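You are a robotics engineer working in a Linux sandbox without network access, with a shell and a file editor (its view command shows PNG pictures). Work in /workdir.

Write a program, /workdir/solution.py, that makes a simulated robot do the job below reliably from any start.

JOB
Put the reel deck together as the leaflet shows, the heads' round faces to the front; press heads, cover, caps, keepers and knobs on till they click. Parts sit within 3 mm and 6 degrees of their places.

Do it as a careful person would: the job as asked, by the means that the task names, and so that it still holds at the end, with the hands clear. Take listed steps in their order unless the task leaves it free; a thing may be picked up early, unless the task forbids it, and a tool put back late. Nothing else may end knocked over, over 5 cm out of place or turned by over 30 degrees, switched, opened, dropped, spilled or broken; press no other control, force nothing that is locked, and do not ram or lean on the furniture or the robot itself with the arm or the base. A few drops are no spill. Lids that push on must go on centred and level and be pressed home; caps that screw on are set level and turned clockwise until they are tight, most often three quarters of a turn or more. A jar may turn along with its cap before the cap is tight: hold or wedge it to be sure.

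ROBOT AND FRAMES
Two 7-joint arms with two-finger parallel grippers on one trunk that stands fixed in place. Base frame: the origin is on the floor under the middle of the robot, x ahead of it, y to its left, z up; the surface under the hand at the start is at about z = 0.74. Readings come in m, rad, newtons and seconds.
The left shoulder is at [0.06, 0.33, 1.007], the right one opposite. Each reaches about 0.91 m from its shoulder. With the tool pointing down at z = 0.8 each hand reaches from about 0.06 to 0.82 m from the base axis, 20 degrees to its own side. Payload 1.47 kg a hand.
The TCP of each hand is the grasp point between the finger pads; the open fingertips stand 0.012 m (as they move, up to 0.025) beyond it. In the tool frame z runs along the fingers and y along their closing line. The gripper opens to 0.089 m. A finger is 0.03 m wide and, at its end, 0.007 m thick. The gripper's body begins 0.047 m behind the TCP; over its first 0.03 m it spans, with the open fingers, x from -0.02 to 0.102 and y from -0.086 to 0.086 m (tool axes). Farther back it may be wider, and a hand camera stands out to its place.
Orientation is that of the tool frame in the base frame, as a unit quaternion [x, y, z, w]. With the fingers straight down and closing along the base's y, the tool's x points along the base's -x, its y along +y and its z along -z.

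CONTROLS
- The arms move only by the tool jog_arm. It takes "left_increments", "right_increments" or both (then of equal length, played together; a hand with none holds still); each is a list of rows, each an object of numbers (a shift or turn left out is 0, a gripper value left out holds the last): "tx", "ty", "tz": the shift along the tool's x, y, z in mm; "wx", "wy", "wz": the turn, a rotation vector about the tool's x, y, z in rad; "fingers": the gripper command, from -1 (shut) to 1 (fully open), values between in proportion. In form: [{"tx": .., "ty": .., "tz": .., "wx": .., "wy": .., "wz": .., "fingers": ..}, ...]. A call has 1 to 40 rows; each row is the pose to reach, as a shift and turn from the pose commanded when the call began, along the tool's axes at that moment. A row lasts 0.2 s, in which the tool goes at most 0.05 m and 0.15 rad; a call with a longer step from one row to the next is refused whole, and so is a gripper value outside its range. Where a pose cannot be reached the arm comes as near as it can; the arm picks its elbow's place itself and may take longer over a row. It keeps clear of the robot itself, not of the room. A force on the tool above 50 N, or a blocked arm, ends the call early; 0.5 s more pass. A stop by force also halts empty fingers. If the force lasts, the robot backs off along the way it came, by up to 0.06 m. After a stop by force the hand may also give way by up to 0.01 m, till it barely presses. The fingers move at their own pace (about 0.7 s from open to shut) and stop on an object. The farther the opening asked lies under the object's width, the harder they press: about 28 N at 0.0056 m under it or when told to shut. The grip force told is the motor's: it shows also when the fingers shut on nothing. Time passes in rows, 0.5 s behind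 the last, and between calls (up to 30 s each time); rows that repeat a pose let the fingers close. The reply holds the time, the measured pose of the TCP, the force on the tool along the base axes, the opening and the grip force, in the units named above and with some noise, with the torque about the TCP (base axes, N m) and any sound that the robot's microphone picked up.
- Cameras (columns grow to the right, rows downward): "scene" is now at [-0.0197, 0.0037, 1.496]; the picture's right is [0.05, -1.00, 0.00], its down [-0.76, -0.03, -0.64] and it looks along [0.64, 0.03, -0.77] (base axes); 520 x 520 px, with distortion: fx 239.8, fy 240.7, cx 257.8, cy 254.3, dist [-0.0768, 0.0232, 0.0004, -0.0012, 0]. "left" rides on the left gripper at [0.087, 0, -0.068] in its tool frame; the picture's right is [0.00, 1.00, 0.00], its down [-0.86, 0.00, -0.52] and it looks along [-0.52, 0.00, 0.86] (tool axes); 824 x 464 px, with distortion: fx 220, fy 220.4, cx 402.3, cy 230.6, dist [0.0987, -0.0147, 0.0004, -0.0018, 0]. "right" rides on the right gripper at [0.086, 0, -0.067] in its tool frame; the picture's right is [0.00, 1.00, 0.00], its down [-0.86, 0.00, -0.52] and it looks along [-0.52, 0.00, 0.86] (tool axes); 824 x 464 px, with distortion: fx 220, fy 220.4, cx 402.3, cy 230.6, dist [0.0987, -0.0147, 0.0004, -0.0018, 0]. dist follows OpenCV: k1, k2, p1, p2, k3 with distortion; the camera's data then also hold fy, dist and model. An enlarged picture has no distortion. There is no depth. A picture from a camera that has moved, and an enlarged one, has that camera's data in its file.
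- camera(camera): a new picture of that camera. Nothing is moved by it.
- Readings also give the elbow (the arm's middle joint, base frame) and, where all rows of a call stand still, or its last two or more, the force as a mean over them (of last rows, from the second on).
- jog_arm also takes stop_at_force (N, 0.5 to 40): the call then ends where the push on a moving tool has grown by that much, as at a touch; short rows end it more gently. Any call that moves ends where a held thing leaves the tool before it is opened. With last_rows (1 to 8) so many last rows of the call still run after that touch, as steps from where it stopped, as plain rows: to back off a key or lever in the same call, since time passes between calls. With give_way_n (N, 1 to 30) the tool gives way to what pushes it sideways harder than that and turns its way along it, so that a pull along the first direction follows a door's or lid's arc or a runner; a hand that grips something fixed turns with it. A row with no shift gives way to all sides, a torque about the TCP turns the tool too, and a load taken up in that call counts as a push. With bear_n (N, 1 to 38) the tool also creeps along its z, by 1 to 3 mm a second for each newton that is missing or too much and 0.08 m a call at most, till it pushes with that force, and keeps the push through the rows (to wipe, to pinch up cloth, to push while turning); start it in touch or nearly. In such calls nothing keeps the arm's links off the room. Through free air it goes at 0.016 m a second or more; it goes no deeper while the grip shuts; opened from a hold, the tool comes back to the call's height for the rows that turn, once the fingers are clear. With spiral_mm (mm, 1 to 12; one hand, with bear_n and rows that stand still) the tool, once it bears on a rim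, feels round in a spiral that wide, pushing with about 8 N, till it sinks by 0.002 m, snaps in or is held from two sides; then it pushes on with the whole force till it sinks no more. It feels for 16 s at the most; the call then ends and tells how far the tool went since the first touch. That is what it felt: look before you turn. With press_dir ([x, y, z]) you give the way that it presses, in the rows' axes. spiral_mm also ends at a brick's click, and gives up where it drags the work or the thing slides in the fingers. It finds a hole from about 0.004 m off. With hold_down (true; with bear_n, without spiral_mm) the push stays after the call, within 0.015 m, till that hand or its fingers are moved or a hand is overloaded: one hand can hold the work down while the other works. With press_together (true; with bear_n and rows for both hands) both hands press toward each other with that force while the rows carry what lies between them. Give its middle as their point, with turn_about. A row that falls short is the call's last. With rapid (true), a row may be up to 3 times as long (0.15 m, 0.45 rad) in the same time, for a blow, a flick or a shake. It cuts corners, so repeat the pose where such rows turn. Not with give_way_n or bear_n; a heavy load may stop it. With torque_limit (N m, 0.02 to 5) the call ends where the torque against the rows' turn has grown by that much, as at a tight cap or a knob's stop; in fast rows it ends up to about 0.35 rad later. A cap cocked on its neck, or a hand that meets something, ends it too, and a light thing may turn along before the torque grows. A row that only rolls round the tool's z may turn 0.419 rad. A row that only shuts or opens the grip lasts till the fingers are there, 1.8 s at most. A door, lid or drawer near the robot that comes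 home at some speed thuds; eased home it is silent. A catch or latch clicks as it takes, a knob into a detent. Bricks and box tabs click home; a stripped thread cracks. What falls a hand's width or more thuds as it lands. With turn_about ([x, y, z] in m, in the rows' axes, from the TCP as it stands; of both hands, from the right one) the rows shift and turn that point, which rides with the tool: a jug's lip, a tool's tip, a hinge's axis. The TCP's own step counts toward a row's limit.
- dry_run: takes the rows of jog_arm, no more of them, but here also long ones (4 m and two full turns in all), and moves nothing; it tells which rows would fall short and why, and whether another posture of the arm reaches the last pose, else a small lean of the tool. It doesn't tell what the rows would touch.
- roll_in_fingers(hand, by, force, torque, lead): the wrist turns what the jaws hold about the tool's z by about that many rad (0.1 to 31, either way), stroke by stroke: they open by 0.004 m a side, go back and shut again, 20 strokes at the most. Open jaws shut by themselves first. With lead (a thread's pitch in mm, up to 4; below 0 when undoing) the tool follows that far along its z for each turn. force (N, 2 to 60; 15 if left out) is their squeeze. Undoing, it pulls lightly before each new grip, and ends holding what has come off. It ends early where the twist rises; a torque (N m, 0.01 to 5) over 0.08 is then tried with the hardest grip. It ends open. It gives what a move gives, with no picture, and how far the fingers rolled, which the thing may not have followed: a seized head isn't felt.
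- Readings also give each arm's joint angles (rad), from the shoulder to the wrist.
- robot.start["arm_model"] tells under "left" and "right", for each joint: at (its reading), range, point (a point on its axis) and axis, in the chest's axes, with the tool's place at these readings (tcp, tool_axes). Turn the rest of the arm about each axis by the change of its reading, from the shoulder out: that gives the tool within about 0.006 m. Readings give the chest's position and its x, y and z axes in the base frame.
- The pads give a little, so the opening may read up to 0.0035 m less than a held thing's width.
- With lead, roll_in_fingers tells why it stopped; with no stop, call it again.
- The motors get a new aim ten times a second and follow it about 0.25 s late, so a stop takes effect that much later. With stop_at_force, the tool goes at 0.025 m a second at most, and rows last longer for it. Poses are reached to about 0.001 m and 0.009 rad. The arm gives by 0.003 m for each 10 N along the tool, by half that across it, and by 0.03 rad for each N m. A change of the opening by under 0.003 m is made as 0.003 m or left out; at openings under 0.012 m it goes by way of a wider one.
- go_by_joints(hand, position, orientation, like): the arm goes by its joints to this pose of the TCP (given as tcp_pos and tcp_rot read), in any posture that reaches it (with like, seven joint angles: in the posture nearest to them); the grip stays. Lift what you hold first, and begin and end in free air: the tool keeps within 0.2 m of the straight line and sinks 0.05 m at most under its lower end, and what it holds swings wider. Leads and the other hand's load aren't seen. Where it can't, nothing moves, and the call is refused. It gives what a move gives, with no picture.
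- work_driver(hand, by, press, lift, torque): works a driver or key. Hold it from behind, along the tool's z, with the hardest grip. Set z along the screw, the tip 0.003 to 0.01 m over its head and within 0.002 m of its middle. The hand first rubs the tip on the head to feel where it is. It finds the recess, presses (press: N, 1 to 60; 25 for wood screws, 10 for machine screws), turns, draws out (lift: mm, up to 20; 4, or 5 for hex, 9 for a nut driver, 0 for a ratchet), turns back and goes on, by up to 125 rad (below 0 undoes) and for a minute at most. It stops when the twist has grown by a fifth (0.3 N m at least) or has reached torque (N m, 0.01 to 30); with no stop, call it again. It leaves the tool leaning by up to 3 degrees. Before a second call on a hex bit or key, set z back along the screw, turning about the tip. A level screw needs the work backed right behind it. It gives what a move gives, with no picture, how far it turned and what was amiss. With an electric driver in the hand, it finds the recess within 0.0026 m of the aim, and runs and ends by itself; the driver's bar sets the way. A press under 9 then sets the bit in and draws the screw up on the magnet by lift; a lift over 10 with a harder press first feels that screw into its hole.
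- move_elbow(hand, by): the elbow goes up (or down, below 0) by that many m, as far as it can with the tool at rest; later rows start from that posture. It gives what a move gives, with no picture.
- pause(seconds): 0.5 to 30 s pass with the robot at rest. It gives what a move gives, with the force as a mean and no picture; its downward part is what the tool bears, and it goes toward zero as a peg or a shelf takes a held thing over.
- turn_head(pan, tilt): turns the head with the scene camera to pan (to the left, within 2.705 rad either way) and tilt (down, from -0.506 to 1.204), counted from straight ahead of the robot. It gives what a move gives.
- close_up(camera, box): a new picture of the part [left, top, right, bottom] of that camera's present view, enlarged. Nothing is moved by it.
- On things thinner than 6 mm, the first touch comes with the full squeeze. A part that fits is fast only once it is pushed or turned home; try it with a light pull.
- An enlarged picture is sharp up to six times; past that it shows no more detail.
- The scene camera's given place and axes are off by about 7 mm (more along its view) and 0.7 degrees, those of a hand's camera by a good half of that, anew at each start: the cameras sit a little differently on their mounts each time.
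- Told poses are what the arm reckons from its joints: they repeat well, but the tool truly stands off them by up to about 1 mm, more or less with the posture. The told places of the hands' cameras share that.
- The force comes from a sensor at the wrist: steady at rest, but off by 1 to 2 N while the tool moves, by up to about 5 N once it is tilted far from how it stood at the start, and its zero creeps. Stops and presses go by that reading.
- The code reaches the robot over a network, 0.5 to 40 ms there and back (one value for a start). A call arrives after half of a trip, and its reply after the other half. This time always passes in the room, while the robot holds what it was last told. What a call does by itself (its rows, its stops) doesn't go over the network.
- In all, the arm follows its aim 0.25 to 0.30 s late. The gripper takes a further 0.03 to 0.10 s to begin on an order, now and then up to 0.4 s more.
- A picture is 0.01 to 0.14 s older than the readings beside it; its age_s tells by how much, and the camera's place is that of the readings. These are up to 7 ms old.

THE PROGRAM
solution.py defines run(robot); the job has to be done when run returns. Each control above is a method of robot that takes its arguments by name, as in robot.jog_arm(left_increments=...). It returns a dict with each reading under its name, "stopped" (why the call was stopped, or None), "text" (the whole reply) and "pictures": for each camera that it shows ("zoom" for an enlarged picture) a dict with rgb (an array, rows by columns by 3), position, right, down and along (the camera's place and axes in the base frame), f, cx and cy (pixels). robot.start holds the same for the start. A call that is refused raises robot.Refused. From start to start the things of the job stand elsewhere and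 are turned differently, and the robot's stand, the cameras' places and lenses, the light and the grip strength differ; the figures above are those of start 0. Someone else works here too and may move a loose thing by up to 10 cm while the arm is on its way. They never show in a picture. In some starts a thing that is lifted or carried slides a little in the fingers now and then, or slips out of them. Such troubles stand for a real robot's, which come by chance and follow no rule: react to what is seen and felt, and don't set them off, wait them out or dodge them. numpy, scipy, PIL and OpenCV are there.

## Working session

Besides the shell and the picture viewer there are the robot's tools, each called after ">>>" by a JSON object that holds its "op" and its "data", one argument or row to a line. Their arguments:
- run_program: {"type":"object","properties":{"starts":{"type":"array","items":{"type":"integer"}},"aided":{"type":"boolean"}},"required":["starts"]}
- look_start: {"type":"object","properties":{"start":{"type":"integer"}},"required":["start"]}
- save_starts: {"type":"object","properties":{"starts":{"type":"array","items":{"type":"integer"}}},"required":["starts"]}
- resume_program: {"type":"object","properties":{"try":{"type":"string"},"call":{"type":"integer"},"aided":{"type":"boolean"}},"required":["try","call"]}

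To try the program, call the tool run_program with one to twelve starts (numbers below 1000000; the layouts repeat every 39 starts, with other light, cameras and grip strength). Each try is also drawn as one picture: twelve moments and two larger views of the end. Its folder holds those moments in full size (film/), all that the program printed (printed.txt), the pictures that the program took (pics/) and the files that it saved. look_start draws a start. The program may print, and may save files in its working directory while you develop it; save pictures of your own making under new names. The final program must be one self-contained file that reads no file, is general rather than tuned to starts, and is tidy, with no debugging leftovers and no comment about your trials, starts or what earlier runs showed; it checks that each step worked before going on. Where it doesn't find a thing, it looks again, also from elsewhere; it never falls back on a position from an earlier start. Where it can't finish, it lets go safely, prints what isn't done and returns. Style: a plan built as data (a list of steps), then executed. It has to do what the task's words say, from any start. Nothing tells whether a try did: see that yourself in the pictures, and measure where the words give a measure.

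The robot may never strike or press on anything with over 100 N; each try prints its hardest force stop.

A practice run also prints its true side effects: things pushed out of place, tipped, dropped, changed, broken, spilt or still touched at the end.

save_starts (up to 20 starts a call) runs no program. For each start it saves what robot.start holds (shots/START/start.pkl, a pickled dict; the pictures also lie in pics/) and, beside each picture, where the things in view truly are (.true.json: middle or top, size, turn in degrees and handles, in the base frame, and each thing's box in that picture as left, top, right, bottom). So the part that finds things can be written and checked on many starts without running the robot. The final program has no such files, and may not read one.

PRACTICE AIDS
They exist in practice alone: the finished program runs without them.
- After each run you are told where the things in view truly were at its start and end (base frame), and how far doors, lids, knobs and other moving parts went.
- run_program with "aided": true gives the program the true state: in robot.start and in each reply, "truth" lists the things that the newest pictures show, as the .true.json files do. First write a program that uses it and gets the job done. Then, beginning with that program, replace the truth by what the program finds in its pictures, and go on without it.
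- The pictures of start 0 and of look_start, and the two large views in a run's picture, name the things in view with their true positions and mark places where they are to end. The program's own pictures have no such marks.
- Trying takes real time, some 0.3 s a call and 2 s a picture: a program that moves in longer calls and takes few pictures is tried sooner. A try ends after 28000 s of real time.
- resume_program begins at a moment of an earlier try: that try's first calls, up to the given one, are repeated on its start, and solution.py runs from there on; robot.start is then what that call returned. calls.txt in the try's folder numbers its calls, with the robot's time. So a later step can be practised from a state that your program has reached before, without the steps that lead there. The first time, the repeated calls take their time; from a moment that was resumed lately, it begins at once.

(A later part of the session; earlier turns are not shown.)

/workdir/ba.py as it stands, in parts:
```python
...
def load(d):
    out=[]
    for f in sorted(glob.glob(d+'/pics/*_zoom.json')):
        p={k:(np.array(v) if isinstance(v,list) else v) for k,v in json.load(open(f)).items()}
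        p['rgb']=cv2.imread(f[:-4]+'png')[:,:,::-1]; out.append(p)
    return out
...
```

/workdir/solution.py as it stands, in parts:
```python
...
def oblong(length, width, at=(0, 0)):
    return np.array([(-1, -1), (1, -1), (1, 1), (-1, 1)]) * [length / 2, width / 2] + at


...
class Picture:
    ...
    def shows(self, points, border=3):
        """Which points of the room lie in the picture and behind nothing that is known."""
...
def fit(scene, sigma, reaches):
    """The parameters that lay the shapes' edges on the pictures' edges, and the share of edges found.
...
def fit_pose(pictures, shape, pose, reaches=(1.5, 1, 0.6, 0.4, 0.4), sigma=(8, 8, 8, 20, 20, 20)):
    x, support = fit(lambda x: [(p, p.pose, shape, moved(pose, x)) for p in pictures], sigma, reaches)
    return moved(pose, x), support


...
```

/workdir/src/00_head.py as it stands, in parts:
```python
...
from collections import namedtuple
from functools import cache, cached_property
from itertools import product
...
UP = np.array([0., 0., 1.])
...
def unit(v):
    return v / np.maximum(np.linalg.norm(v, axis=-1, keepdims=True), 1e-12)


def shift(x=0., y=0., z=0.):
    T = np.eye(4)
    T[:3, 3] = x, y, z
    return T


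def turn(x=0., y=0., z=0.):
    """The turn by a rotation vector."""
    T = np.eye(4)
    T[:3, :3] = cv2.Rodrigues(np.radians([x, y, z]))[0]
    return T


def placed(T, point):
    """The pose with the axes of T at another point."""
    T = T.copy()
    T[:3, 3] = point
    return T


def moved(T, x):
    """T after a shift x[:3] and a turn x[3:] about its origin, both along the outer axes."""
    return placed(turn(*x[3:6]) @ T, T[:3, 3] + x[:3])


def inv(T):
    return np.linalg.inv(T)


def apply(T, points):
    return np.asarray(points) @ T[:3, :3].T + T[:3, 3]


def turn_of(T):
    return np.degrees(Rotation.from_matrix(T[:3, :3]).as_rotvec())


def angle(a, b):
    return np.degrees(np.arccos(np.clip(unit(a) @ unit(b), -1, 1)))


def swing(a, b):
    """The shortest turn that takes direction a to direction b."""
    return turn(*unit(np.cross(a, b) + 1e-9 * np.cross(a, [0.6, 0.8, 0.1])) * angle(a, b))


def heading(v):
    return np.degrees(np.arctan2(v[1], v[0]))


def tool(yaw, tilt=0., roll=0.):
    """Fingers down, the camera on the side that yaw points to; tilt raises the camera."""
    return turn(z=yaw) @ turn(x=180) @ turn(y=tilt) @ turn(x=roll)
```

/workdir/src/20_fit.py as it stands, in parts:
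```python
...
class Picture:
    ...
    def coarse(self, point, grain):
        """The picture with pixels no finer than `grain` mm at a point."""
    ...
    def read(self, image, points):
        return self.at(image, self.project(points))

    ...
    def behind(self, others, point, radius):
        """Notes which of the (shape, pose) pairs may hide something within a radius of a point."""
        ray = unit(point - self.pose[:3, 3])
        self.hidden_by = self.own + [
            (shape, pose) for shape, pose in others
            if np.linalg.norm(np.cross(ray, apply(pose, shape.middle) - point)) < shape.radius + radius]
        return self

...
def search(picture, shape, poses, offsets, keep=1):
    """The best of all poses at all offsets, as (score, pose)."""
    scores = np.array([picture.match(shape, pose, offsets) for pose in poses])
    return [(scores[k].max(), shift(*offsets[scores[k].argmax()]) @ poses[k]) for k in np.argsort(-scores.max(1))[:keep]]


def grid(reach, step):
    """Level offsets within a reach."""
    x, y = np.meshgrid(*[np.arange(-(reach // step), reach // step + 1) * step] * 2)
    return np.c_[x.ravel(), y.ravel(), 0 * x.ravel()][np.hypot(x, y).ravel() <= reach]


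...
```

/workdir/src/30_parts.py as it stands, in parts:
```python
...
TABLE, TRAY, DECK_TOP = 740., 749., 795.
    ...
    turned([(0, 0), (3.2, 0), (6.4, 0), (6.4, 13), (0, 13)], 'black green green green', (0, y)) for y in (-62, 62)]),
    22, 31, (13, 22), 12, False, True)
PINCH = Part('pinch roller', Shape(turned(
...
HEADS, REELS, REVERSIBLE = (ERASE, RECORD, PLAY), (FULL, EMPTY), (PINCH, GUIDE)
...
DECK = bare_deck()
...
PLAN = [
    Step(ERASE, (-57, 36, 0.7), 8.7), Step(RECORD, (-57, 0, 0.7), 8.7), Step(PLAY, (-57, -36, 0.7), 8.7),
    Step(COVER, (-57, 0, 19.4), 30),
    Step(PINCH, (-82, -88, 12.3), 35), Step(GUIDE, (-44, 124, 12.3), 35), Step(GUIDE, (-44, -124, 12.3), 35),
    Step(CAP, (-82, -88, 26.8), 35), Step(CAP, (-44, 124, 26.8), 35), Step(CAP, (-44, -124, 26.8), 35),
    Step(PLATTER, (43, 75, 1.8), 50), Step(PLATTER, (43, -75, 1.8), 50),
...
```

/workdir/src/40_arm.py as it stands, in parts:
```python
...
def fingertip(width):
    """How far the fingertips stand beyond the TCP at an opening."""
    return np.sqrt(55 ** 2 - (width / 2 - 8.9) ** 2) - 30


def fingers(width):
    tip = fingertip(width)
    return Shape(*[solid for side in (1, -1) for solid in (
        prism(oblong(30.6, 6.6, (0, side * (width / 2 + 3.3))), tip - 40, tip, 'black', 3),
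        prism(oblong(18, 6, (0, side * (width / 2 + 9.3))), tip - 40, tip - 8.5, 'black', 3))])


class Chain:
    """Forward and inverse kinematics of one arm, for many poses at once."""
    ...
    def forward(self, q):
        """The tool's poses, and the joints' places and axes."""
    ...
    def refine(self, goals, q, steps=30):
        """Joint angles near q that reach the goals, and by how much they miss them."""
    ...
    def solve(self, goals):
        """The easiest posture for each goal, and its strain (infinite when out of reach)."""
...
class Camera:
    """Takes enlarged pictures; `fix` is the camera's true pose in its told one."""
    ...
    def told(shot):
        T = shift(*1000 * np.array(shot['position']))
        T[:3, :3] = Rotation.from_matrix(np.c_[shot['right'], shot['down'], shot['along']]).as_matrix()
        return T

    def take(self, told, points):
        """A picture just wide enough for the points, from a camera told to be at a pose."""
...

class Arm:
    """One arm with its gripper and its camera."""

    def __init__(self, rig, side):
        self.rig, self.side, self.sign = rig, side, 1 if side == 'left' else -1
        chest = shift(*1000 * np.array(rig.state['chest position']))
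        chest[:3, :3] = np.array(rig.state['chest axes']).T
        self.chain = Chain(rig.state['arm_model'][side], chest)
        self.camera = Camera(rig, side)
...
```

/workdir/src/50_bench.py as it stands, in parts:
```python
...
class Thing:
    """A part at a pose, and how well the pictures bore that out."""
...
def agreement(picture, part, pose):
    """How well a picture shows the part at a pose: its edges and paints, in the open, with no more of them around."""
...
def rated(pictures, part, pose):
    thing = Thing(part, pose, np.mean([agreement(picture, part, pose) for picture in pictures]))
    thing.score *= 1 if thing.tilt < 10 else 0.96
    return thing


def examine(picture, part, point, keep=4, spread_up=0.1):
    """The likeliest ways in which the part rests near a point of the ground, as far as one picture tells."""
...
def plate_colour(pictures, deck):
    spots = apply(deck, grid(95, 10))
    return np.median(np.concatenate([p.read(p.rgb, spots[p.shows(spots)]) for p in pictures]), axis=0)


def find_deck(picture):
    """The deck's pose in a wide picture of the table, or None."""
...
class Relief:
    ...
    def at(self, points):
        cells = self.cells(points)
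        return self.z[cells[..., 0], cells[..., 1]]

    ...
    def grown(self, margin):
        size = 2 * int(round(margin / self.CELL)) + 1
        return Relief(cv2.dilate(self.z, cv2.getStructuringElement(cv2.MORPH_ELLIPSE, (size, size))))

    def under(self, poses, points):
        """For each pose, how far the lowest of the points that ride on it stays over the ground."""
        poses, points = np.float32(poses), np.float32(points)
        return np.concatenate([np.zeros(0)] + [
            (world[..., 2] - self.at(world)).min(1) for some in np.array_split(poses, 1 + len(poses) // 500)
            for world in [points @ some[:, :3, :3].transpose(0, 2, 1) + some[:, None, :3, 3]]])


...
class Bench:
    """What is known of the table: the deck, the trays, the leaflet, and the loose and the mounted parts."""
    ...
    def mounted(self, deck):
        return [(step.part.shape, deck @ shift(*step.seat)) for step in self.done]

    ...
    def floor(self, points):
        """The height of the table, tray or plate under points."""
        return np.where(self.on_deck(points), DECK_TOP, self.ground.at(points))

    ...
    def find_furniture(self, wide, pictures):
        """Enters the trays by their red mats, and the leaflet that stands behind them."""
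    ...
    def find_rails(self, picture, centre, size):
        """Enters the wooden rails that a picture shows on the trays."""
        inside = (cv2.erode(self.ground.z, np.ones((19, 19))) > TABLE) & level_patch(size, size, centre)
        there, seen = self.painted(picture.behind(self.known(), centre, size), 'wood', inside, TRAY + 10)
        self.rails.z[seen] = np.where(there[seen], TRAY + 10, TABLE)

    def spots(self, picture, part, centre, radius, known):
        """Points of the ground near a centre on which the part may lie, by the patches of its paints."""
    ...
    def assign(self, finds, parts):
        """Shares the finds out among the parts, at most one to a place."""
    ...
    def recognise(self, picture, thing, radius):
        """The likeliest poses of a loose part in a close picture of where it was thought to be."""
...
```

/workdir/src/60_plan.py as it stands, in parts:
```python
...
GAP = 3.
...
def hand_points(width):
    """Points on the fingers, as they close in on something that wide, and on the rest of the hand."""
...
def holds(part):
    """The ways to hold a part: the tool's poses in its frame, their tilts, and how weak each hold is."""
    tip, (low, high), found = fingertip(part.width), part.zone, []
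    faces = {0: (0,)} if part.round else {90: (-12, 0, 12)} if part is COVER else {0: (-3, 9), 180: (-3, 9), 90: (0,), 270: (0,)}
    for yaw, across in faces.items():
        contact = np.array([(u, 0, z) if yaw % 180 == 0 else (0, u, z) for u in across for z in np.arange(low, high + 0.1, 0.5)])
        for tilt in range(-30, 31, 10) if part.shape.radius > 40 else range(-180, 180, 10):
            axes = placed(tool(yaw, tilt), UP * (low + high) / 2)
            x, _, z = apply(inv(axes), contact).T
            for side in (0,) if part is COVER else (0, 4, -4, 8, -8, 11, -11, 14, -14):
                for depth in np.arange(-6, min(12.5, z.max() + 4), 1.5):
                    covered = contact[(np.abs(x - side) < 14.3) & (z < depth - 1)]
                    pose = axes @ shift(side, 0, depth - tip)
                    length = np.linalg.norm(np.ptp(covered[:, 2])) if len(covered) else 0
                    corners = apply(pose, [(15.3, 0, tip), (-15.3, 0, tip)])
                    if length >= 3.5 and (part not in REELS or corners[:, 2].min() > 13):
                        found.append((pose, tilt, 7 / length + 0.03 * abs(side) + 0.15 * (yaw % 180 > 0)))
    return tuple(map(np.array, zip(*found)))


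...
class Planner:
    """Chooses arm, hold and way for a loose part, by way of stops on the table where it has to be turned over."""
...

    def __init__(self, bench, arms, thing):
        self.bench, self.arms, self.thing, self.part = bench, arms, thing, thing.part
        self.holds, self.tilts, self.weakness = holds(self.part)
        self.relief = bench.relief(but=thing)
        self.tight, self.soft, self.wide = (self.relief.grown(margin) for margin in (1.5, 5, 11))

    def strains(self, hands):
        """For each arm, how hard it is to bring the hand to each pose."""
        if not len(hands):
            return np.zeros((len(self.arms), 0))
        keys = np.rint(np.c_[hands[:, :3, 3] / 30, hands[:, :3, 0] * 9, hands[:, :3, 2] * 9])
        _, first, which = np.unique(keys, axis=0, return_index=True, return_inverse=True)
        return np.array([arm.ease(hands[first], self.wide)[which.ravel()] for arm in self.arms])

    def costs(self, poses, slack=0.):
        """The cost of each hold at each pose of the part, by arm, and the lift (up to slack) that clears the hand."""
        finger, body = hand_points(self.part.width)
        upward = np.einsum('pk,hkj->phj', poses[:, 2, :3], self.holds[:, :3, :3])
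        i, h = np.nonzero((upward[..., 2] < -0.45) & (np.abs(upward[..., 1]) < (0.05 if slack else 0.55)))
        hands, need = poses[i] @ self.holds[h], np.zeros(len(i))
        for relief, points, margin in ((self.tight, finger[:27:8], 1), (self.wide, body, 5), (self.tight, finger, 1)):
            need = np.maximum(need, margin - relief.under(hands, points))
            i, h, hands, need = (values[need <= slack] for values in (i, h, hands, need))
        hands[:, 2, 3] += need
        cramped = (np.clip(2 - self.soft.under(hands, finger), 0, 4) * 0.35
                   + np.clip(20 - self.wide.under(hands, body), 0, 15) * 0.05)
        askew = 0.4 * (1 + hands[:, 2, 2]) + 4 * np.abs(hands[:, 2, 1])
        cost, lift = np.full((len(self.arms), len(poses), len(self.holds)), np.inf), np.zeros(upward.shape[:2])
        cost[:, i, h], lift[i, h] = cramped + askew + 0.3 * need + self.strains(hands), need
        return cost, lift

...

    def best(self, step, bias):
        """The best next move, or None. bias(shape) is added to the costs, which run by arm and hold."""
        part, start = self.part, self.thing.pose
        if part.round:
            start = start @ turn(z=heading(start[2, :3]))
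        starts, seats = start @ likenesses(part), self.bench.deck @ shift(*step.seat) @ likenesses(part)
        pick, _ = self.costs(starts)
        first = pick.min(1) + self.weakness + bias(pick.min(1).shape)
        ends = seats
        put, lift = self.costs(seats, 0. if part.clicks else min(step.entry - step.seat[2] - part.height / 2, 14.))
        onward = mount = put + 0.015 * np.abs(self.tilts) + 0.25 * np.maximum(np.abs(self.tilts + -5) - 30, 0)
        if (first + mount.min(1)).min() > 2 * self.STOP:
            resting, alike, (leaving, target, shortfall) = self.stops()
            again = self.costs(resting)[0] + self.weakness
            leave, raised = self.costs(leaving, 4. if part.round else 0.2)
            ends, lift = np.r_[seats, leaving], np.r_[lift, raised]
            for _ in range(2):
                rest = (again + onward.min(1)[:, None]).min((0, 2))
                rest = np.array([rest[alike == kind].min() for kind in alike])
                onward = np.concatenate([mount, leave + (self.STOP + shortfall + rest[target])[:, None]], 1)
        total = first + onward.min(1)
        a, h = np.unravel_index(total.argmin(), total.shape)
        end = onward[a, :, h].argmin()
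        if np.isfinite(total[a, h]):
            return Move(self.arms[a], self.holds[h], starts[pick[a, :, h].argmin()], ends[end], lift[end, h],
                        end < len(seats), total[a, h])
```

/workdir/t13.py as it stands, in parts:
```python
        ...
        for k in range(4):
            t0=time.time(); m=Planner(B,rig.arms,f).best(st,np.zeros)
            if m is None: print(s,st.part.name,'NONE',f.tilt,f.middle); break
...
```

```bash
cd /workdir; export OMP_NUM_THREADS=1 OPENBLAS_NUM_THREADS=1; python - <<'E'
f='src/60_plan.py'; s=open(f).read()
s=s.replace("""    def __init__(self, bench, arms, thing):
        self.bench, self.arms, self.thing, self.part = bench, arms, thing, thing.part
""","""    def __init__(self, bench, arms, thing, shake=0.):
        self.bench, self.arms, self.thing, self.part, self.shake = bench, arms, thing, thing.part, shake
""")
s=s.replace("""        cost[:, i, h], lift[i, h] = cramped + askew + 0.3 * need + self.strains(hands), need
""","""        whim = self.shake * (np.random.rand(len(poses))[i] + np.random.rand(36)[self.tilts[h] // 10])
        cost[:, i, h], lift[i, h] = cramped + askew + 0.3 * need + whim + self.strains(hands), need
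""")
s=s.replace('''    def best(self, step, bias):
        """The best next move, or None. bias(shape) is added to the costs, which run by arm and hold."""''','''    def best(self, step):
        """The best next move for a step, or None."""''')
s=s.replace("bias(pick.min(1).shape)","[[0.8 * arm.parked] for arm in self.arms]")
s=s.replace("np.abs(self.tilts + -5) - 30","np.abs(self.tilts - 5) - 30")
s=s.replace("np.linalg.norm(np.ptp(covered[:, 2]))","np.ptp(covered[:, 2])")
open(f,'w').write(s)
f='src/30_parts.py'; s=open(f).read()
s=s.replace("22, 31, (13, 22), 12","22, 32, (13, 22), 12")
open(f,'w').write(s)
f='src/40_arm.py'; s=open(f).read()
a=s.index("class Arm:")
s=s[:a]+'''class Setback(Exception):
    """Something didn't go as planned."""


class Arm:
    """One arm with its gripper and its camera; `deck` is where this arm finds the deck."""

    def __init__(self, rig, side):
        self.rig, self.side, self.sign = rig, side, 1 if side == 'left' else -1
        chest = shift(*1000 * np.array(rig.state['chest position']))
        chest[:3, :3] = np.array(rig.state['chest axes']).T
        self.chain = Chain(rig.state['arm_model'][side], chest)
        self.camera = Camera(rig, side)
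        self.mount = inv(self.pose) @ Camera.told(self.camera.lens)
        self.home, self.deck = placed(tool(0), [300, 550 * self.sign, 1050]), None

    def reading(self, name):
        return np.array(self.rig.state[f'{self.side}_{name}'], float)

    @property
    def pose(self):
        T = shift(*1000 * self.reading('tcp_pos'))
        T[:3, :3] = Rotation.from_quat(self.reading('tcp_rot')).as_matrix()
        return T

    @property
    def joints(self):
        return self.reading('joint angles')

    @property
    def width(self):
        return 1000 * float(self.reading('width'))

    @property
    def parked(self):
        return apart(self.pose, self.home)[0] < 20

    def ease(self, goals, relief):
        """The strain of each goal; infinite where the arm gets there only just, or with its wrist too low."""
        q, strain = self.chain.solve(goals)
        wrist = self.chain.forward(q)[1][:, 5, None] + around((0, 0, 0), 60)
        return np.where((strain < 2.5) & (wrist[..., 2] > relief.at(wrist)).all(1), strain, np.inf)

    def jog(self, *path, step=45., rest=0, width=None, **options):
        """Moves straight from pose to pose; tells whether a force stopped it."""
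        poses = [self.pose]
        for goal in path:
            far, turned_by = apart(poses[-1], goal)
            poses += between(poses[-1], goal, int(max(1, np.ceil(far / step), np.ceil(turned_by / 7.5))))
        rows = [dict(zip(('tx', 'ty', 'tz', 'wx', 'wy', 'wz'), np.r_[T[:3, 3], np.radians(turn_of(T))].tolist()))
                for T in inv(self.pose) @ (poses[1:] + poses[-1:] * rest)]
        if width is not None:
            rows[0]['fingers'] = float(np.clip(width / 44.45 - 1, -1, 1))
        stopped = self.rig.call('jog_arm', **{f'{self.side}_increments': rows}, **options)['stopped']
        if stopped and not options:
            raise Setback(stopped)
        return bool(stopped)

    def settle(self, goal, step=45.):
        """Moves to a pose, and corrects till it is reached closely."""
        for _ in range(4):
            self.jog(goal, step=step, rest=1)
            far, turned_by = apart(self.pose, goal)
            if far < 0.35 and turned_by < 0.4:
                return
        if far > 2 or turned_by > 2:
            raise Setback(f'the {self.side} hand does not get to its place')

    def feel_to(self, goal, force):
        """Moves slowly to a pose; tells whether it touched something on the way."""
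        return self.jog(goal, step=4, rest=1, stop_at_force=force)

    def press(self, force, **options):
        """Bears straight down."""
        self.jog(self.pose, rest=4, bear_n=force, press_dir=(-self.pose[2, :3]).tolist(), **options)

    def grip(self, width):
        self.jog(self.pose, width=width)

    def swing_to(self, goal, joints):
        stopped = self.rig.call('go_by_joints', hand=self.side, position=(goal[:3, 3] / 1000).tolist(), like=joints.tolist(),
                                orientation=Rotation.from_matrix(goal[:3, :3]).as_quat().tolist())['stopped']
        if stopped:
            raise Setback(stopped)

    def look(self, points):
        picture = self.camera.take(self.pose @ self.mount, points)
        picture.hand = picture.told @ inv(self.mount)
        picture.hidden_by = picture.own = [(fingers(self.width), picture.hand)]
        return picture

    def facing(self, point, distance, axes):
        """The tool's pose with these axes from which its camera sees a point well clear of the fingers."""
        eye = self.mount @ self.camera.fix @ turn(x=10) @ shift(z=distance)
        return placed(axes, point - axes[:3, :3] @ eye[:3, 3])


class Rig:
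    """The robot, with its latest readings and the number of clicks that it has heard."""

    def __init__(self, robot):
        self.robot, self.state, self.clicks = robot, dict(robot.start), 0
        self.arms = [Arm(self, side) for side in ('left', 'right')]
        self.scene = Camera(self, 'scene')

    def call(self, control, **arguments):
        try:
            reply = getattr(self.robot, control)(**arguments)
        except self.robot.Refused as refusal:
            raise Setback(f'{control} was refused: {refusal}') from refusal
        self.state.update(reply)
        self.clicks += any(line.startswith('heard') and ('snap' in line or 'click' in line)
                           for line in reply['text'].splitlines())
        return reply
'''
open(f,'w').write(s)
f='src/00_head.py'; s=open(f).read()
s=s.replace('''def angle(a, b):''','''def apart(A, B):
    """The distance and the angle between two poses."""
    return np.linalg.norm(A[:3, 3] - B[:3, 3]), np.linalg.norm(turn_of(B @ inv(A)))


def between(A, B, count):
    """Evenly spaced poses from after A up to B."""
    x = np.r_[B[:3, 3] - A[:3, 3], turn_of(B @ inv(A))]
    return [moved(A, x * k / count) for k in range(1, count + 1)]


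def around(point, radius):
    return np.asarray(point) + radius * np.r_[np.eye(3), -np.eye(3)]


def angle(a, b):''')
open(f,'w').write(s)
f='src/50_bench.py'; s=open(f).read()
s+='''
    def on_flat(self, thing):
        """Whether there is no step in the ground under a thing or right beside it."""
        return np.ptp(self.floor(thing.middle + grid(thing.part.shape.radius + 3, 3))) == 0

    def levelled(self, thing):
        """The thing set square on the ground, if it nearly is so."""
        part, pose = thing.part, thing.pose
        upright = UP * np.sign(pose[2, 2])
        if angle(pose[:3, 2], upright) < (7 if self.on_flat(thing) else 2.5):
            pose = placed(swing(pose[:3, 2], upright) @ pose, thing.middle) @ shift(z=-part.height / 2)
        skin = apply(pose, part.shape.skin)
        afloat = skin[:, 2].min() - self.floor(thing.middle)
        if -3 < afloat < (0 if part in HEADS else 3):
            pose = shift(z=-afloat) @ pose
        return Thing(part, pose, thing.score)

    def update_near(self, picture, thing, radius):
        """Enters more exactly what a close picture shows around a thing."""
        for other in self.loose:
            if other is not thing and picture.shows(other.middle[None], 30)[0]:
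                picture.behind(self.known(but=other), other.middle, other.part.shape.radius)
                finds = examine(picture, other.part, np.r_[other.middle[:2], self.floor(other.middle)], 3, 2)
                if finds and finds[0].score > 0.55:
                    other.pose = self.levelled(finds[0]).pose
        self.find_rails(picture, thing.middle, 2 * radius)
'''
open(f,'w').write(s)
E
cat > src/70_work.py <<'E'


# ---------------------------------------------------------------- doing the job

class Lost(Setback):
    """The table no longer is as it was last seen."""


class Mover:
    """Takes the hands about over the bench; `load` is the part in the hand, at its pose in the tool's frame."""

    def __init__(self, rig):
        self.rig, self.arms, self.bench, self.load = rig, rig.arms, None, None

    def bulk(self, arm):
        """Points on the hand and on its load."""
        finger, body = hand_points(10 * int(arm.width / 10))
        points = [finger[::3], body]
        if self.load:
            points.append(apply(self.load.pose, self.load.part.shape.skin[::3]))
        return np.concatenate(points)

    def park(self, arm):
        if not arm.parked:
            self.cross(arm, arm.home)

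    def travel(self, arm, goal, width=None):
        for other in self.arms:
            if other is not arm:
                self.park(other)
        self.cross(arm, goal, width)

    def cross(self, arm, goal, width=None):
        """Goes straight to a near pose, and else up, across by the joints at the lowest safe height, and down."""
        chain, start, points, relief = arm.chain, arm.pose, self.bulk(arm), self.bench.relief().grown(10)
        (last,), (strain,) = chain.solve(goal)
        if not np.isfinite(strain):
            raise Setback(f'the {arm.side} arm cannot reach where it should go')
        far, turned_by = apart(start, goal)
        if far < 130 and turned_by < 40 and np.abs(last - arm.joints).max() < 1:
            if relief.under(between(start, goal, 8), points).min() > 4:
                return arm.jog(goal, width=width)
        for back, level in product((0, 70, 140), np.arange(min(start[2, 3], goal[2, 3]), 1130, 20)):
            up, over = (placed(T, [*T[:2, 3], max(T[2, 3], level)]) for T in (start, goal))
            leave, arrive = shift(-back) @ up, shift(-back) @ over
            if relief.under(between(leave, up, 4) + between(arrive, over, 4) + [leave, arrive], points).min() < 25:
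                continue
            ends, miss = chain.refine(np.array([leave, arrive]), [arm.joints, last])
            if miss.max() < 1 and relief.under(chain.forward(np.linspace(*ends, 25))[0], points).min() > 25:
                if apart(start, leave)[0] > 1 or width:
                    arm.jog(up, leave, width=width)
                arm.swing_to(arrive, ends[1])
                return arm.jog(over, goal) if apart(arrive, goal)[0] > 1 else None
        raise Setback(f'the {arm.side} hand has no free way')

    def view(self, arm, points, distance, tilt=20, yaw=None, width=None):
        """A picture of the points by a hand's camera, from as near to this tilt and yaw as is free."""
        point, relief = np.mean(points, axis=0), self.bench.relief().grown(11)
        yaws, tilts = np.array(list(product(range(0, 360, 15), range(-20, 61, 10)))).T
        hands = np.array([arm.facing(point, distance, tool(*way)) for way in zip(yaws, tilts)])
        off_yaw = np.abs((yaws - (heading(arm.pose[:, 0]) if yaw is None else yaw) + 180) % 360 - 180)
        cost = arm.ease(hands, relief) + np.abs(tilts - tilt) / 20 + off_yaw / (300 if yaw is None else 30)
        cost[relief.under(hands, self.bulk(arm)) < 25] = np.inf
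        sight = point + np.linspace(0.2, 1, 20)[:, None] * ((hands @ arm.mount)[:, None, :3, 3] - point)
        cost += 3 * (sight[..., 2] < relief.at(sight)).any(1)
        if not np.isfinite(cost.min()):
            raise Setback(f'the {arm.side} hand cannot look there')
        self.travel(arm, hands[cost.argmin()], width)
        arm.jog(arm.pose)
        return arm.look(points)


class Scout(Mover):
    """Finds the deck and the parts, and learns how the cameras sit on their mounts."""
    HEAD_TURNS = ((0, 0.85), (0.25, 0.95), (-0.25, 0.95))
    DECK_VIEWS = ((100, 10), (50, 40), (-20, 25), (-90, 10), (-160, 5))

    def overview(self, points):
        return self.rig.scene.take(Camera.told(self.rig.scene.lens), points)

    def tile_views(self):
        return [self.overview(tile + np.c_[oblong(250, 290), np.zeros(4)]) for tile in self.bench.tiles]

    def see_deck(self):
        """A wide picture of the table, and the deck's pose in it."""
        for head in (None, *self.HEAD_TURNS):
            if head:
                self.rig.call('turn_head', pan=head[0], tilt=head[1])
                self.rig.scene.lens = self.rig.call('camera', camera='scene')['pictures']['scene']
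            wide = self.overview(np.c_[oblong(520, 760, (650, 0)), [DECK_TOP] * 4])
            deck = find_deck(wide)
            if deck is not None:
                return wide, deck
        raise Setback('the deck is not to be seen')

    def calibrate(self, arm):
        """Fits the place of a hand's camera and that of the deck to views of the deck from all round."""
        deck, camera = self.bench.deck, arm.camera
        corners = apply(deck, np.c_[oblong(200, 290, (-15, 0)), np.zeros(4)])
        pictures = [self.view(arm, corners, 250, tilt, arm.sign * yaw) for yaw, tilt in self.DECK_VIEWS]
        camera.white = plate_colour(pictures, deck)
        for picture in pictures:
            picture.white = np.float32(camera.white)
        seen = [search(picture.coarse(deck[:3, 3], 2), DECK, [deck], grid(30, 2))[0][1] for picture in pictures]
        deck = placed(deck, np.mean(seen, axis=0)[:3, 3])
        x, support = fit(lambda x: [(p, p.told @ moved(np.eye(4), x), DECK, moved(deck, x[6:])) for p in pictures],
                         (6, 6, 6, 1, 1, 1, 6, 6, 1, 0.1, 0.1, 1), (10, 8, 6, 5, 4, 3, 2, 1.5, 1, 0.7, 0.5, 0.5))
        log('cal', arm.side, x, support)  #D
        if support < 0.2:
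            raise Setback(f'the {arm.side} camera does not make out the deck')
        camera.fix, arm.deck = moved(np.eye(4), x), moved(deck, x[6:])
        self.bench.deck = arm.deck

    def prepare(self):
        for arm in self.arms:
            if self.bench:
                self.park(arm)
            else:
                arm.swing_to(arm.home, arm.chain.solve(arm.home)[0][0])
        wide, deck = self.see_deck()
        self.bench, scene = Bench(deck), self.rig.scene
        scene.white = plate_colour([wide], deck)
        tiles = self.tile_views()
        self.bench.find_furniture(wide, tiles)
        for arm in self.arms:
            self.calibrate(arm)
        x, support = fit(lambda x: [(p, p.told @ moved(np.eye(4), x), DECK, self.bench.deck) for p in [wide, *tiles[2:6]]],
                         (5, 5, 8, 1, 1, 1), (25, 18, 12, 8, 6, 4, 3, 2, 1.5, 1, 1))
        log('scene', x, support)  #D
        scene.fix = moved(np.eye(4), x)
        for picture in (wide, *tiles):
            picture.pose = picture.told @ scene.fix
        self.bench.find_furniture(wide, tiles)
        self.survey(tiles)

    def survey(self, tiles=None):
        """Finds all parts that are not mounted yet with the scene camera."""
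        bench = self.bench
        if not tiles:
            for arm in self.arms:
                self.park(arm)
            _, deck = self.see_deck()
            far, turned_by = apart(deck, bench.deck)
            if far > 6 or turned_by > 2:
                bench.deck = self.arms[0].deck = self.arms[1].deck = deck
            tiles = self.tile_views()
        bench.survey(tiles, bench.tiles, [step.part for step in PLAN[len(bench.done):]])
        for picture, tile in zip(tiles, bench.tiles):
            bench.find_rails(picture, tile, 270)
        log('survey', pz(bench.deck), *['\n      %s %.2f t%d %s' % (t.part.name, t.score, t.tilt, t.middle.round()) for t in bench.loose])  #D

    def comb(self, part):
        """Looks for a part with the hands' cameras, which see where the scene camera doesn't."""
        bench, finds = self.bench, []
        for y, x in product((430, 215, 0, -215, -430), (-90, 130)):
            centre = bench.middle + [x, y, 0]
            with suppress(Setback):
                picture = self.view(self.arms[int(y < 0)], around(centre, 150), 300)
                known = bench.known()
                for point in bench.spots(picture, part, centre, 170, known)[:8]:
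                    finds += examine(picture.behind(known, point, part.shape.radius), part, point)[:1]
        bench.loose += bench.assign(finds, [part])

    def locate(self, step):
        """The loose parts that would do for a step, the nearest first."""
        for look in (lambda: None, self.survey, lambda: self.comb(step.part)):
            look()
            things = [thing for thing in self.bench.loose if thing.part is step.part]
            if things:
                return sorted(things, key=lambda thing: np.linalg.norm(thing.middle - apply(self.bench.deck, step.seat)))
        raise Setback(f'no {step.part.name} is to be seen')

    def study(self, thing):
        """Looks at a loose part from close by and enters how it lies; gives the pictures."""
        bench, part = self.bench, thing.part
        side = thing.middle[1] - bench.middle[1] + sum(100 * arm.sign for arm in self.arms if not arm.parked)
        arm, radius = self.arms[int(side < 0)], max(70, part.shape.radius + 25)
        pictures = [self.view(arm, around(thing.middle, radius), 120 + radius, width=part.width + 2 * GAP)]
        guesses = bench.recognise(pictures[0], thing, radius)
        log('guesses', *['%.2f/%d' % (g.score, g.tilt) for g in guesses])  #D
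        if guesses and guesses[0].score > 0.45:
            if guesses[0].tilt > 7 or not bench.on_flat(guesses[0]):
                pictures.append(self.view(arm, around(guesses[0].middle, part.shape.radius + 15), 110 + radius, -10))
            found = bench.refine(pictures, thing, guesses)
            rivals = [other for kind in (HEADS, REELS) if part in kind for other in kind]
            log('study', found.score, found.tilt, found.middle, found.middle - thing.middle, [round(rated(pictures, r, found.pose).score, 2) for r in rivals])  #D
            if found.score > max([0.5] + [rated(pictures, rival, found.pose).score - 0.03 for rival in rivals]):
                thing.pose, thing.score = bench.levelled(found).pose, found.score
                bench.update_near(pictures[0], thing, radius)
                return pictures
        bench.doubted.append(thing)
        raise Lost(f'the {part.name} is not where it was seen')


class Fitter(Scout):
    """Picks the parts up, turns them over where needed, and mounts them."""
    TRIES = 12

    def __init__(self, rig):
        super().__init__(rig)
        self.move = None

    def hand_at(self, pose, rise=0.):
        """The tool's pose that has the load so far over a pose."""
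        return shift(z=rise) @ pose @ inv(self.load.pose)

    def holding(self):
        return self.load is not None and self.move.arm.width > self.load.part.width - 6

    def approach(self, thing, step, shake):
        """Brings a hand over a part, till a last look bears the planned move out."""
        part, pictures = thing.part, self.study(thing)
        for _ in range(3):
            move = Planner(self.bench, self.arms, thing, shake).best(step)
            if not move:
                raise Setback(f'there is no way to take the {part.name} to its place')
            arm, grasp = move.arm, move.start @ move.hold
            log('plan', arm.side, desc(grasp), '->', desc(move.end @ move.hold), 'hold', move.hold[:3, 3], 'lift', move.lift, 'cost', move.cost, move.mounts)  #D
            tips = apply(grasp, hand_points(part.width)[0])
            rise = apply(thing.pose, part.shape.skin)[:, 2].max() - tips[:, 2].min()
            back = unit(UP - grasp[2, 1] * grasp[:3, 1])
            self.travel(arm, shift(*back * (rise + 18)) @ grasp, part.width + 2 * GAP)
            arm.jog(arm.pose)
            picture = arm.look(around(thing.middle, part.shape.radius + 12))
            pictures = [p for p in pictures if p.camera is arm.camera] + [picture]
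            seen = self.bench.refine(pictures, thing, [Thing(part, move.start)])
            log('hover', rated([picture], part, seen.pose).score, seen.tilt, seen.middle - thing.middle, pz(self.bench.levelled(seen).pose @ inv(move.start))[3:])  #D
            if rated([picture], part, seen.pose).score < 0.68 * thing.score:
                pictures = self.study(thing)
                continue
            thing.pose = self.bench.levelled(seen).pose
            far, turned_by = apart(thing.pose @ shift(z=part.height / 2), move.start @ shift(z=part.height / 2))
            if far < 2.5 and turned_by < 5:
                return move._replace(start=thing.pose), back * (rise + 3)
        raise Setback(f'the {part.name} is not seen clearly')

    def pick(self, thing, step, shake):
        self.move, clear = self.approach(thing, step, shake)
        arm, part, grasp = self.move.arm, thing.part, self.move.start @ self.move.hold
        arm.settle(shift(*clear) @ grasp)
        if arm.feel_to(grasp, 5) and apart(arm.pose, grasp)[0] > 1.5:
            raise Lost(f'the fingers met something on their way to the {part.name}')
        log('at grasp', arm.pose[:3, 3] - grasp[:3, 3])  #D
        arm.grip(0)
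        held = inv(arm.pose) @ self.move.start
        held[1, 3] -= apply(held, UP * part.height / 2)[1]
        self.bench.loose.remove(thing)
        self.load = Thing(part, held)
        if not -4.5 < arm.width - part.width < 2.5:
            raise Lost(f'the {part.name} is not properly between the fingers')
        arm.jog(shift(*clear) @ arm.pose, step=12)

    def see_load(self, also):
        """Enters how the load sits in the fingers; gives the picture, which shows some other points too."""
        arm, part, held = self.move.arm, self.load.part, self.load.pose
        if not self.holding():
            raise Lost(f'the {part.name} has left the fingers')
        middle = apply(held, UP * part.height / 2)
        picture = arm.look(np.r_[also, apply(arm.pose @ held, part.shape.skin), around(apply(arm.pose, middle), 28)])
        hand = picture.hand
        tipped = [hand @ shift(*middle) @ turn(y=a) @ shift(*-middle) @ held for a in range(-40, 41, 8)]
        offsets = grid(10, 1)[:, [0, 2, 1]] @ hand[:3, :3].T
        guesses = [pose for _, pose in search(picture.coarse(hand[:3, 3], 0.7), part.shape, tipped, offsets, 2)]
        finds = []
        for guess, loose in [(hand @ held, False), (hand @ held, True)] + [(guess, True) for guess in guesses]:
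            sigma = (2, 2, 2, 4, 4, 4) if loose else (2, 2, 0.15, 0.8, 0.8, 2)
            pose, _ = fit_pose([picture], part.shape, guess, (2, 1.5, 1, 0.6, 0.4, 0.4), sigma)
            finds.append(Thing(part, pose, agreement(picture, part, pose)))
        steady, free = finds[0], max(finds[1:], key=lambda find: find.score)
        far, turned_by = apart(free.pose, steady.pose)
        slid = free.score > steady.score + 0.02 and (far > 2 or turned_by > 4)
        log('load', *['%.2f %s %s' % (f.score, (f.pose - hand @ held)[:3, 3].round(2), turn_of(f.pose @ inv(hand @ held)).round(1)) for f in (steady, free)], 'tool', (inv(hand) @ steady.pose - held)[:3, 3], 'SLID' * int(slid))  #D
        found = free if slid else steady
        self.load.pose = inv(hand) @ found.pose
        picture.own.append((part.shape, found.pose))
        return picture

    def see_seat(self, picture, arm, seat):
        """Fits the deck as this arm finds it to a picture of a seat."""
        picture.behind(self.bench.mounted(arm.deck), apply(arm.deck, seat), 150)
        deck, support = fit_pose([picture], DECK, arm.deck @ shift(*seat) @ shift(*-np.array(seat)),
                                 (2.5, 1.5, 1, 0.6, 0.4, 0.4), (1, 1, 0.3, 0.05, 0.05, 0.2))
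        log('seat', apply(deck, seat) - apply(arm.deck, seat), support)  #D
        if support < 0.12:
            raise Lost('the deck is not where it was')
        arm.deck = deck

    def let_go(self):
        arm, part = self.move.arm, self.load.part
        arm.grip(max(part.width, arm.width) + 2 * GAP)
        self.load = None
        arm.jog(shift(z=part.height + 12) @ arm.pose, step=20, rest=1)

    def set_down(self, pose, lift):
        """Leaves the load on the table at a pose."""
        arm, part = self.move.arm, self.load.part
        self.travel(arm, self.hand_at(pose, lift + 15))
        arm.jog(arm.pose)
        self.see_load(np.zeros((0, 3)))
        arm.settle(self.hand_at(pose, lift + 5))
        arm.feel_to(self.hand_at(pose, lift - 0.5), 3)
        log('set down', arm.pose[:3, 3] - self.hand_at(pose)[:3, 3])  #D
        thing = Thing(part, arm.pose @ self.load.pose)
        self.let_go()
        self.bench.loose.append(thing)

    def insert(self, step):
        """Threads the load on to its pin or into its socket, and presses it home if it clicks."""
        arm, lift, entry = self.move.arm, self.move.lift, step.entry - step.seat[2]
        spot = inv(self.bench.deck) @ self.move.end

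        def hand(rise):
            return self.hand_at(arm.deck @ spot, rise)

        def risen():
            log('foot', arm.pose[:3, 3] - hand(0)[:3, 3])  #D
            return arm.pose[2, 3] - hand(0)[2, 3]

        self.travel(arm, hand(entry + 8))
        for _ in range(4):
            arm.jog(hand(entry + 8), rest=1)
            picture = self.see_load(around(apply(arm.deck, step.seat), 45))
            self.see_seat(picture, arm, step.seat)
            far, turned_by = apart(picture.hand, hand(entry + 8))
            if far > 5 or turned_by > 4:
                continue
            arm.settle(hand(entry + 2))
            arm.feel_to(hand(lift - 1 if lift < 0.5 else lift), 6)
            if risen() > entry - 2.5:
                arm.press(10, spiral_mm=2.5)
                arm.feel_to(shift(z=min(lift - risen(), 0) - 0.5) @ arm.pose, 6)
            if risen() < entry - 2.5:
                return arm.press(23) if step.part.clicks else None
            arm.jog(shift(z=8) @ arm.pose)
        raise Setback(f'the {step.part.name} does not go on')

    def standing_proud(self, step, pose):
        """How far a part stands over its seat, by a look."""
        arm, part = self.move.arm, step.part
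        picture = arm.look(np.r_[apply(pose, part.shape.skin), around(pose[:3, 3], 45)])
        picture.own.append((part.shape, pose))
        self.see_seat(picture, arm, step.seat)
        picture.own.pop()
        picture.behind(self.bench.mounted(arm.deck), pose[:3, 3], part.shape.radius)
        seat = placed(pose, (arm.deck @ inv(self.bench.deck) @ pose)[:3, 3])
        heights = np.arange(-1, step.entry - step.seat[2], 0.5)[:, None] * UP
        score, guess = search(picture.coarse(seat[:3, 3], 0.5), part.shape, [seat], heights)[0]
        found, _ = fit_pose([picture], part.shape, guess, (1, 0.6, 0.4, 0.4), (0.1, 0.1, 2, 0.5, 0.5, 1))
        log('proud', found[2, 3] - seat[2, 3], score, agreement(picture, part, found), self.rig.clicks)  #D
        if max(score, agreement(picture, part, found)) < 0.4:
            raise Lost(f'the {part.name} is not on its seat')
        return found[2, 3] - seat[2, 3]

    def push_home(self, step, proud):
        """Presses on a part with the lowest spot of the fingertips."""
        arm, part = self.move.arm, step.part
        width, slope = 0 if part.clicks else 11, arm.pose[2, 0]
        tip = apply(placed(arm.pose, 0), [-15 * np.sign(slope) * (abs(slope) > 0.08), 0, fingertip(width)])
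        top = apply(arm.deck, step.seat) + UP * (part.height + max(proud, 0))
        above = arm.pose
        arm.jog(shift(z=10) @ above, width=width)
        arm.settle(placed(arm.pose, top - tip + 4 * UP))
        arm.press(34 if part.clicks else 12)
        arm.jog(shift(z=20) @ arm.pose)
        arm.jog(above, width=part.width + 2 * GAP, rest=3)

    def mount(self, step):
        clicks, pose = self.rig.clicks, self.move.end
        self.insert(step)
        self.let_go()
        for pushes in range(4):
            proud = self.standing_proud(step, pose)
            if step.part.clicks and self.rig.clicks == clicks:
                home = pushes > 1 and proud < 1
            else:
                home = proud < (2 if step.part.clicks else 1.5)
            if home:
                return self.bench.done.append(step)
            self.push_home(step, proud)
        raise Setback(f'the {step.part.name} does not go home')

    def recover(self):
        """Puts back what is still held, and gets the hands clear."""
        if self.holding():
            with suppress(Setback):
                if abs(self.move.arm.width - self.load.part.width) < 4.5 and apart(self.move.arm.pose, self.hand_at(self.move.start))[0] > 3:
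                    self.move.arm.jog(shift(z=20) @ self.move.arm.pose)
                    self.set_down(self.move.start, 0.5)
        if self.load:
            self.let_go()

    def carry_out(self, step):
        failures, lost = 0, False
        for _ in range(self.TRIES):
            try:
                if lost:
                    self.survey()
                lost, things = False, self.locate(step)
                self.pick(things[failures // 2 % len(things)], step, 0.7 * min(failures, 3))
                if self.move.mounts:
                    return self.mount(step)
                self.set_down(self.move.end, self.move.lift)
            except Setback as setback:
                log('SETBACK', setback)  #D
                reason, failures, lost = setback, failures + 1, True
                with suppress(Setback):
                    self.recover()
        raise Setback(reason if failures else f'the {step.part.name} will not stand upright')

    def finish(self):
        for action in (self.recover, *(partial(self.park, arm) for arm in self.arms if self.bench)):
            with suppress(Setback):
                action()


def run(robot):
    fitter, to_do = Fitter(Rig(robot)), list(PLAN)
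    try:
        try:
            fitter.prepare()
        except Setback:
            fitter.prepare()
        while to_do:
            log('=====', to_do[0].part.name, to_do[0].seat, 'cpu %.0f' % time.process_time())  #D
            fitter.carry_out(to_do[0])
            to_do.pop(0)
    except Setback as setback:
        print(f'Stopped: {setback}. Not mounted: {", ".join(step.part.name for step in to_do)}.')
    else:
        print('The reel deck is put together.')
    fitter.finish()
E
sed -i 's/^from functools import cache, cached_property/from contextlib import suppress\nfrom functools import cache, cached_property, partial/' src/00_head.py
cat > dev/dbg.py <<'E'


import pickle, time
LOG = open('log.txt', 'w')
def fmt(x):
    if isinstance(x, np.ndarray): return str(np.round(x, 2).tolist())
    if isinstance(x, (float, np.floating)): return '%.2f' % x
    return str(x)
def log(*a): print(*map(fmt, a), file=LOG, flush=True)
def pz(T): return np.r_[T[:3, 3], turn_of(T)]
def desc(T): return '(%d,%d,%d y%d t%d)' % (*T[:3, 3], heading(T[:, 0]), np.degrees(np.arcsin(T[2, 0])))
_call = Rig.call
STD = ('t:', 'left_', 'right_', 'chest', 'head pan', 'right joints allow', 'left joints allow')
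def call(self, control, **kw):
    self.n = getattr(self, 'n', 0) + 1
    try: r = _call(self, control, **kw)
    except Exception as e:
        log('   REFUSED', control, e); raise
    if 't' in r and control != 'close_up':
        h = kw.get('hand') or ('left' if 'left_increments' in kw else 'right')
        extra = [l[:110] for l in r['text'].split('\n') if not l.startswith(STD)]
        log('   #%d' % self.n, '%.1f' % r['t'], control[:3], h[0], ' '.join('%s=%s' % (k[:6], v) for k, v in kw.items() if k in ('stop_at_force', 'bear_n', 'spiral_mm', 'give_way_n')),
            np.array(r[h + '_tcp_pos']) * 1000, 'F', r[h + '_force'], 'w%.1f' % (r[h + '_width'] * 1000), 'q', np.round(r[h + '_joint angles'], 1), ' | '.join(extra))
    elif control == 'close_up': log('   #%d' % self.n, 'pic', kw['camera'])
    return r
Rig.call = call
E
cat > build.sh <<'E'
#!/bin/bash
cd /workdir
if [ "$1" = final ]; then cat src/[0-9]*.py | grep -v '#D$' > solution.py; else cat src/[0-9]*.py dev/dbg.py > solution.py; fi
python -m py_compile solution.py && wc -l solution.py
E
chmod +x build.sh; ./build.sh
sed -i 's/.best(st,np.zeros)/.best(st)/' t13.py; (timeout 550 python t13.py 1 2 4 5 9 12 > v/o1 2>&1 &  timeout 550 python t13.py 15 17 20 22 23 > v/o2 2>&1; wait); cat v/o1 v/o2
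```

```text
1614 solution.py
1 reel keeper NONE 0.0 [ 414.46 -174.5   749.5 ]
1 costs 0.6 0.6 0.6 0.9 1.0 0.8 0.8 1.1 1.1 1.1 2.6 1.2 0.9 0.9 0.7 0.7 1.2 20s
2 erase head tilt 90: right (637,-454,781 y14 t-30) -> (507,-57,771 y30 t59) lift 0.0 cost 5.7 9.4s STOP lean 0
2 erase head tilt 0: right (528,-45,775 y120 t0) -> (651,-13,831 y-89 t0) lift 0.0 cost 0.6 0.4s 
2 black knob tilt 180: left (537,452,770 y-107 t59) -> (585,263,779 y29 t-19) lift 0.0 cost 9.5 6.8s STOP lean 100
2 black knob tilt 90: right (554,246,777 y29 t60) -> (619,-189,825 y-89 t-29) lift 0.0 cost 4.7 0.5s 
2 costs 0.6 0.6 0.9 2.2 0.8 1.8 2.1 1.1 2.2 2.1 1.7 1.7 1.4 1.6 2.1 0.7 31s
4 erase head tilt 90: right (562,-292,778 y13 t50) -> (451,120,776 y119 t-39) lift 0.0 cost 5.1 8.7s STOP lean 0
4 erase head tilt 0: left (462,102,775 y-150 t0) -> (562,148,830 y84 t0) lift 0.0 cost 0.6 0.3s 
4 roller cap tilt 180: left (515,575,768 y12 t60) -> (567,443,777 y-90 t-9) lift 0.0 cost 11.7 3.9s STOP lean 110
4 roller cap tilt 90: left (567,473,778 y-90 t60) -> (537,-9,841 y174 t-29) lift 0.0 cost 6.1 3.5s 
4 costs 0.6 0.6 0.9 1.0 0.8 0.8 1.1 1.1 2.2 1.4 0.9 1.0 0.7 0.7 0.7 0.7 28s
5 record head tilt 91: right (543,-279,783 y-76 t-31) -> (456,-22,773 y30 t59) lift 0.0 cost 4.7 9.6s STOP lean 0
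5 record head tilt 0: left (480,-8,775 y-59 t0) -> (601,0,829 y90 t0) lift 0.0 cost 0.6 0.4s 
5 costs 0.6 0.6 0.9 1.0 0.8 1.2 1.1 1.1 1.7 2.1 1.2 1.0 1.0 0.9 0.9 0.7 0.9 26s
9 erase head tilt 89: right (530,-390,783 y-55 t-29) -> (413,26,772 y-60 t59) lift 0.0 cost 5.3 10.0s STOP lean 0
9 erase head tilt 0: left (426,4,775 y-150 t0) -> (541,41,830 y88 t0) lift 0.0 cost 0.6 0.3s 
9 record head tilt 84: right (512,-190,790 y59 t5) -> (592,-268,788 y0 t0) lift 0.0 cost 7.9 10.0s STOP lean 90
9 record head tilt 90: right (605,-268,780 y0 t-30) -> (414,24,771 y-60 t59) lift 0.0 cost 4.4 10.1s STOP lean 0
9 record head tilt 0: left (426,4,775 y-150 t0) -> (540,5,830 y88 t0) lift 0.0 cost 0.6 0.3s 
9 black knob tilt 84: left (485,480,770 y-94 t54) -> (497,-131,824 y-121 t-29) lift 0.0 cost 4.7 0.5s 
9 costs 0.6 0.9 1.0 0.8 0.8 1.1 1.1 1.4 1.2 1.2 0.9 0.9 0.7 0.7 0.7 47s
12 erase head tilt 90: right (600,-318,787 y158 t0) -> (470,-1,778 y120 t0) lift 0.0 cost 8.6 11.3s STOP lean 90
12 erase head tilt 90: right (459,16,771 y120 t-30) -> (491,278,780 y59 t59) lift 0.0 cost 4.4 11.7s STOP lean 0
12 erase head tilt 0: left (502,298,784 y-30 t0) -> (579,25,830 y89 t0) lift 0.0 cost 0.6 0.5s 
12 record head tilt 87: right (575,-192,789 y-106 t-2) -> (466,4,779 y-60 t0) lift 0.0 cost 7.8 10.7s STOP lean 90
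12 record head tilt 90: right (459,16,771 y120 t-30) -> (491,278,780 y59 t59) lift 0.0 cost 4.4 11.0s STOP lean 0
12 record head tilt 0: left (502,298,784 y-30 t0) -> (579,-10,830 y89 t0) lift 0.0 cost 0.6 0.4s 
12 black knob tilt 84: left (539,484,770 y-95 t54) -> (533,-145,824 y-135 t-29) lift 0.0 cost 4.5 0.5s 
12 costs 0.6 0.9 1.0 0.8 1.2 1.1 1.1 1.6 2.1 1.2 0.9 0.9 0.7 0.7 0.7 61s
15 erase head tilt 88: right (594,-366,782 y-175 t-28) -> (511,-48,780 y30 t59) lift 0.0 cost 7.5 9.2s STOP lean 0
15 erase head tilt 0: left (531,-37,775 y-59 t0) -> (654,-6,830 y86 t0) lift 0.0 cost 0.6 0.3s 
15 costs 0.6 0.6 0.9 1.8 0.8 1.5 2.3 1.1 2.1 2.3 1.6 1.7 1.4 1.5 1.1 0.7 1.8 22s
17 erase head tilt 90: right (512,-436,788 y15 t-30) -> (436,-430,775 y30 t59) lift 0.2 cost 5.5 10.2s STOP lean 0
17 erase head tilt 0: right (463,-415,784 y-59 t0) -> (552,-62,830 y89 t0) lift 0.0 cost 0.6 0.4s 
17 costs 0.6 0.6 0.9 1.1 0.8 4.2 1.1 1.1 2.0 1.2 1.2 1.0 0.9 0.7 0.7 0.7 1.2 25s
20 erase head NONE 87.86799403294278 [ 596.13 -371.98  759.52]
20 roller cap tilt 180: left (655,479,768 y-3 t60) -> (580,312,777 y59 t-9) lift 0.0 cost 11.4 4.5s STOP lean 110
20 roller cap tilt 90: right (564,284,775 y60 t60) -> (606,-147,844 y-117 t-29) lift 0.0 cost 5.8 0.6s 
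20 costs 0.6 0.6 0.9 1.0 0.8 1.2 1.1 1.1 1.2 1.2 0.9 0.9 0.7 1.3 0.7 0.9 29s
22 erase head tilt 88: right (544,-412,781 y-41 t-28) -> (420,-22,771 y59 t59) lift 0.0 cost 4.6 9.7s STOP lean 0
22 erase head tilt 0: left (432,-2,775 y-30 t0) -> (552,35,830 y90 t0) lift 0.0 cost 0.6 0.3s 
22 roller cap tilt 88: left (565,469,769 y-97 t58) -> (586,129,841 y15 t-30) lift 0.0 cost 5.9 0.5s 
22 roller cap tilt 180: left (475,474,768 y-27 t59) -> (486,310,777 y59 t-9) lift 0.0 cost 11.3 4.4s STOP lean 110
22 roller cap tilt 90: right (470,282,775 y60 t60) -> (585,-124,843 y0 t-30) lift 0.0 cost 5.6 0.5s 
22 costs 0.6 0.6 0.9 1.0 0.8 0.8 1.1 1.2 1.2 0.9 0.9 0.7 0.7 0.7 0.7 29s
23 erase head tilt 88: right (594,-480,782 y-35 t-28) -> (454,-103,771 y0 t59) lift 0.0 cost 4.5 9.7s STOP lean 0
23 erase head tilt 0: right (478,-103,775 y89 t0) -> (715,-122,830 y100 t0) lift 0.0 cost 0.6 0.4s 
23 costs 0.7 0.9 1.1 1.3 1.3 0.8 2.0 2.2 1.1 1.2 2.0 1.7 0.9 0.7 0.7 3.1 1.7 24s
```

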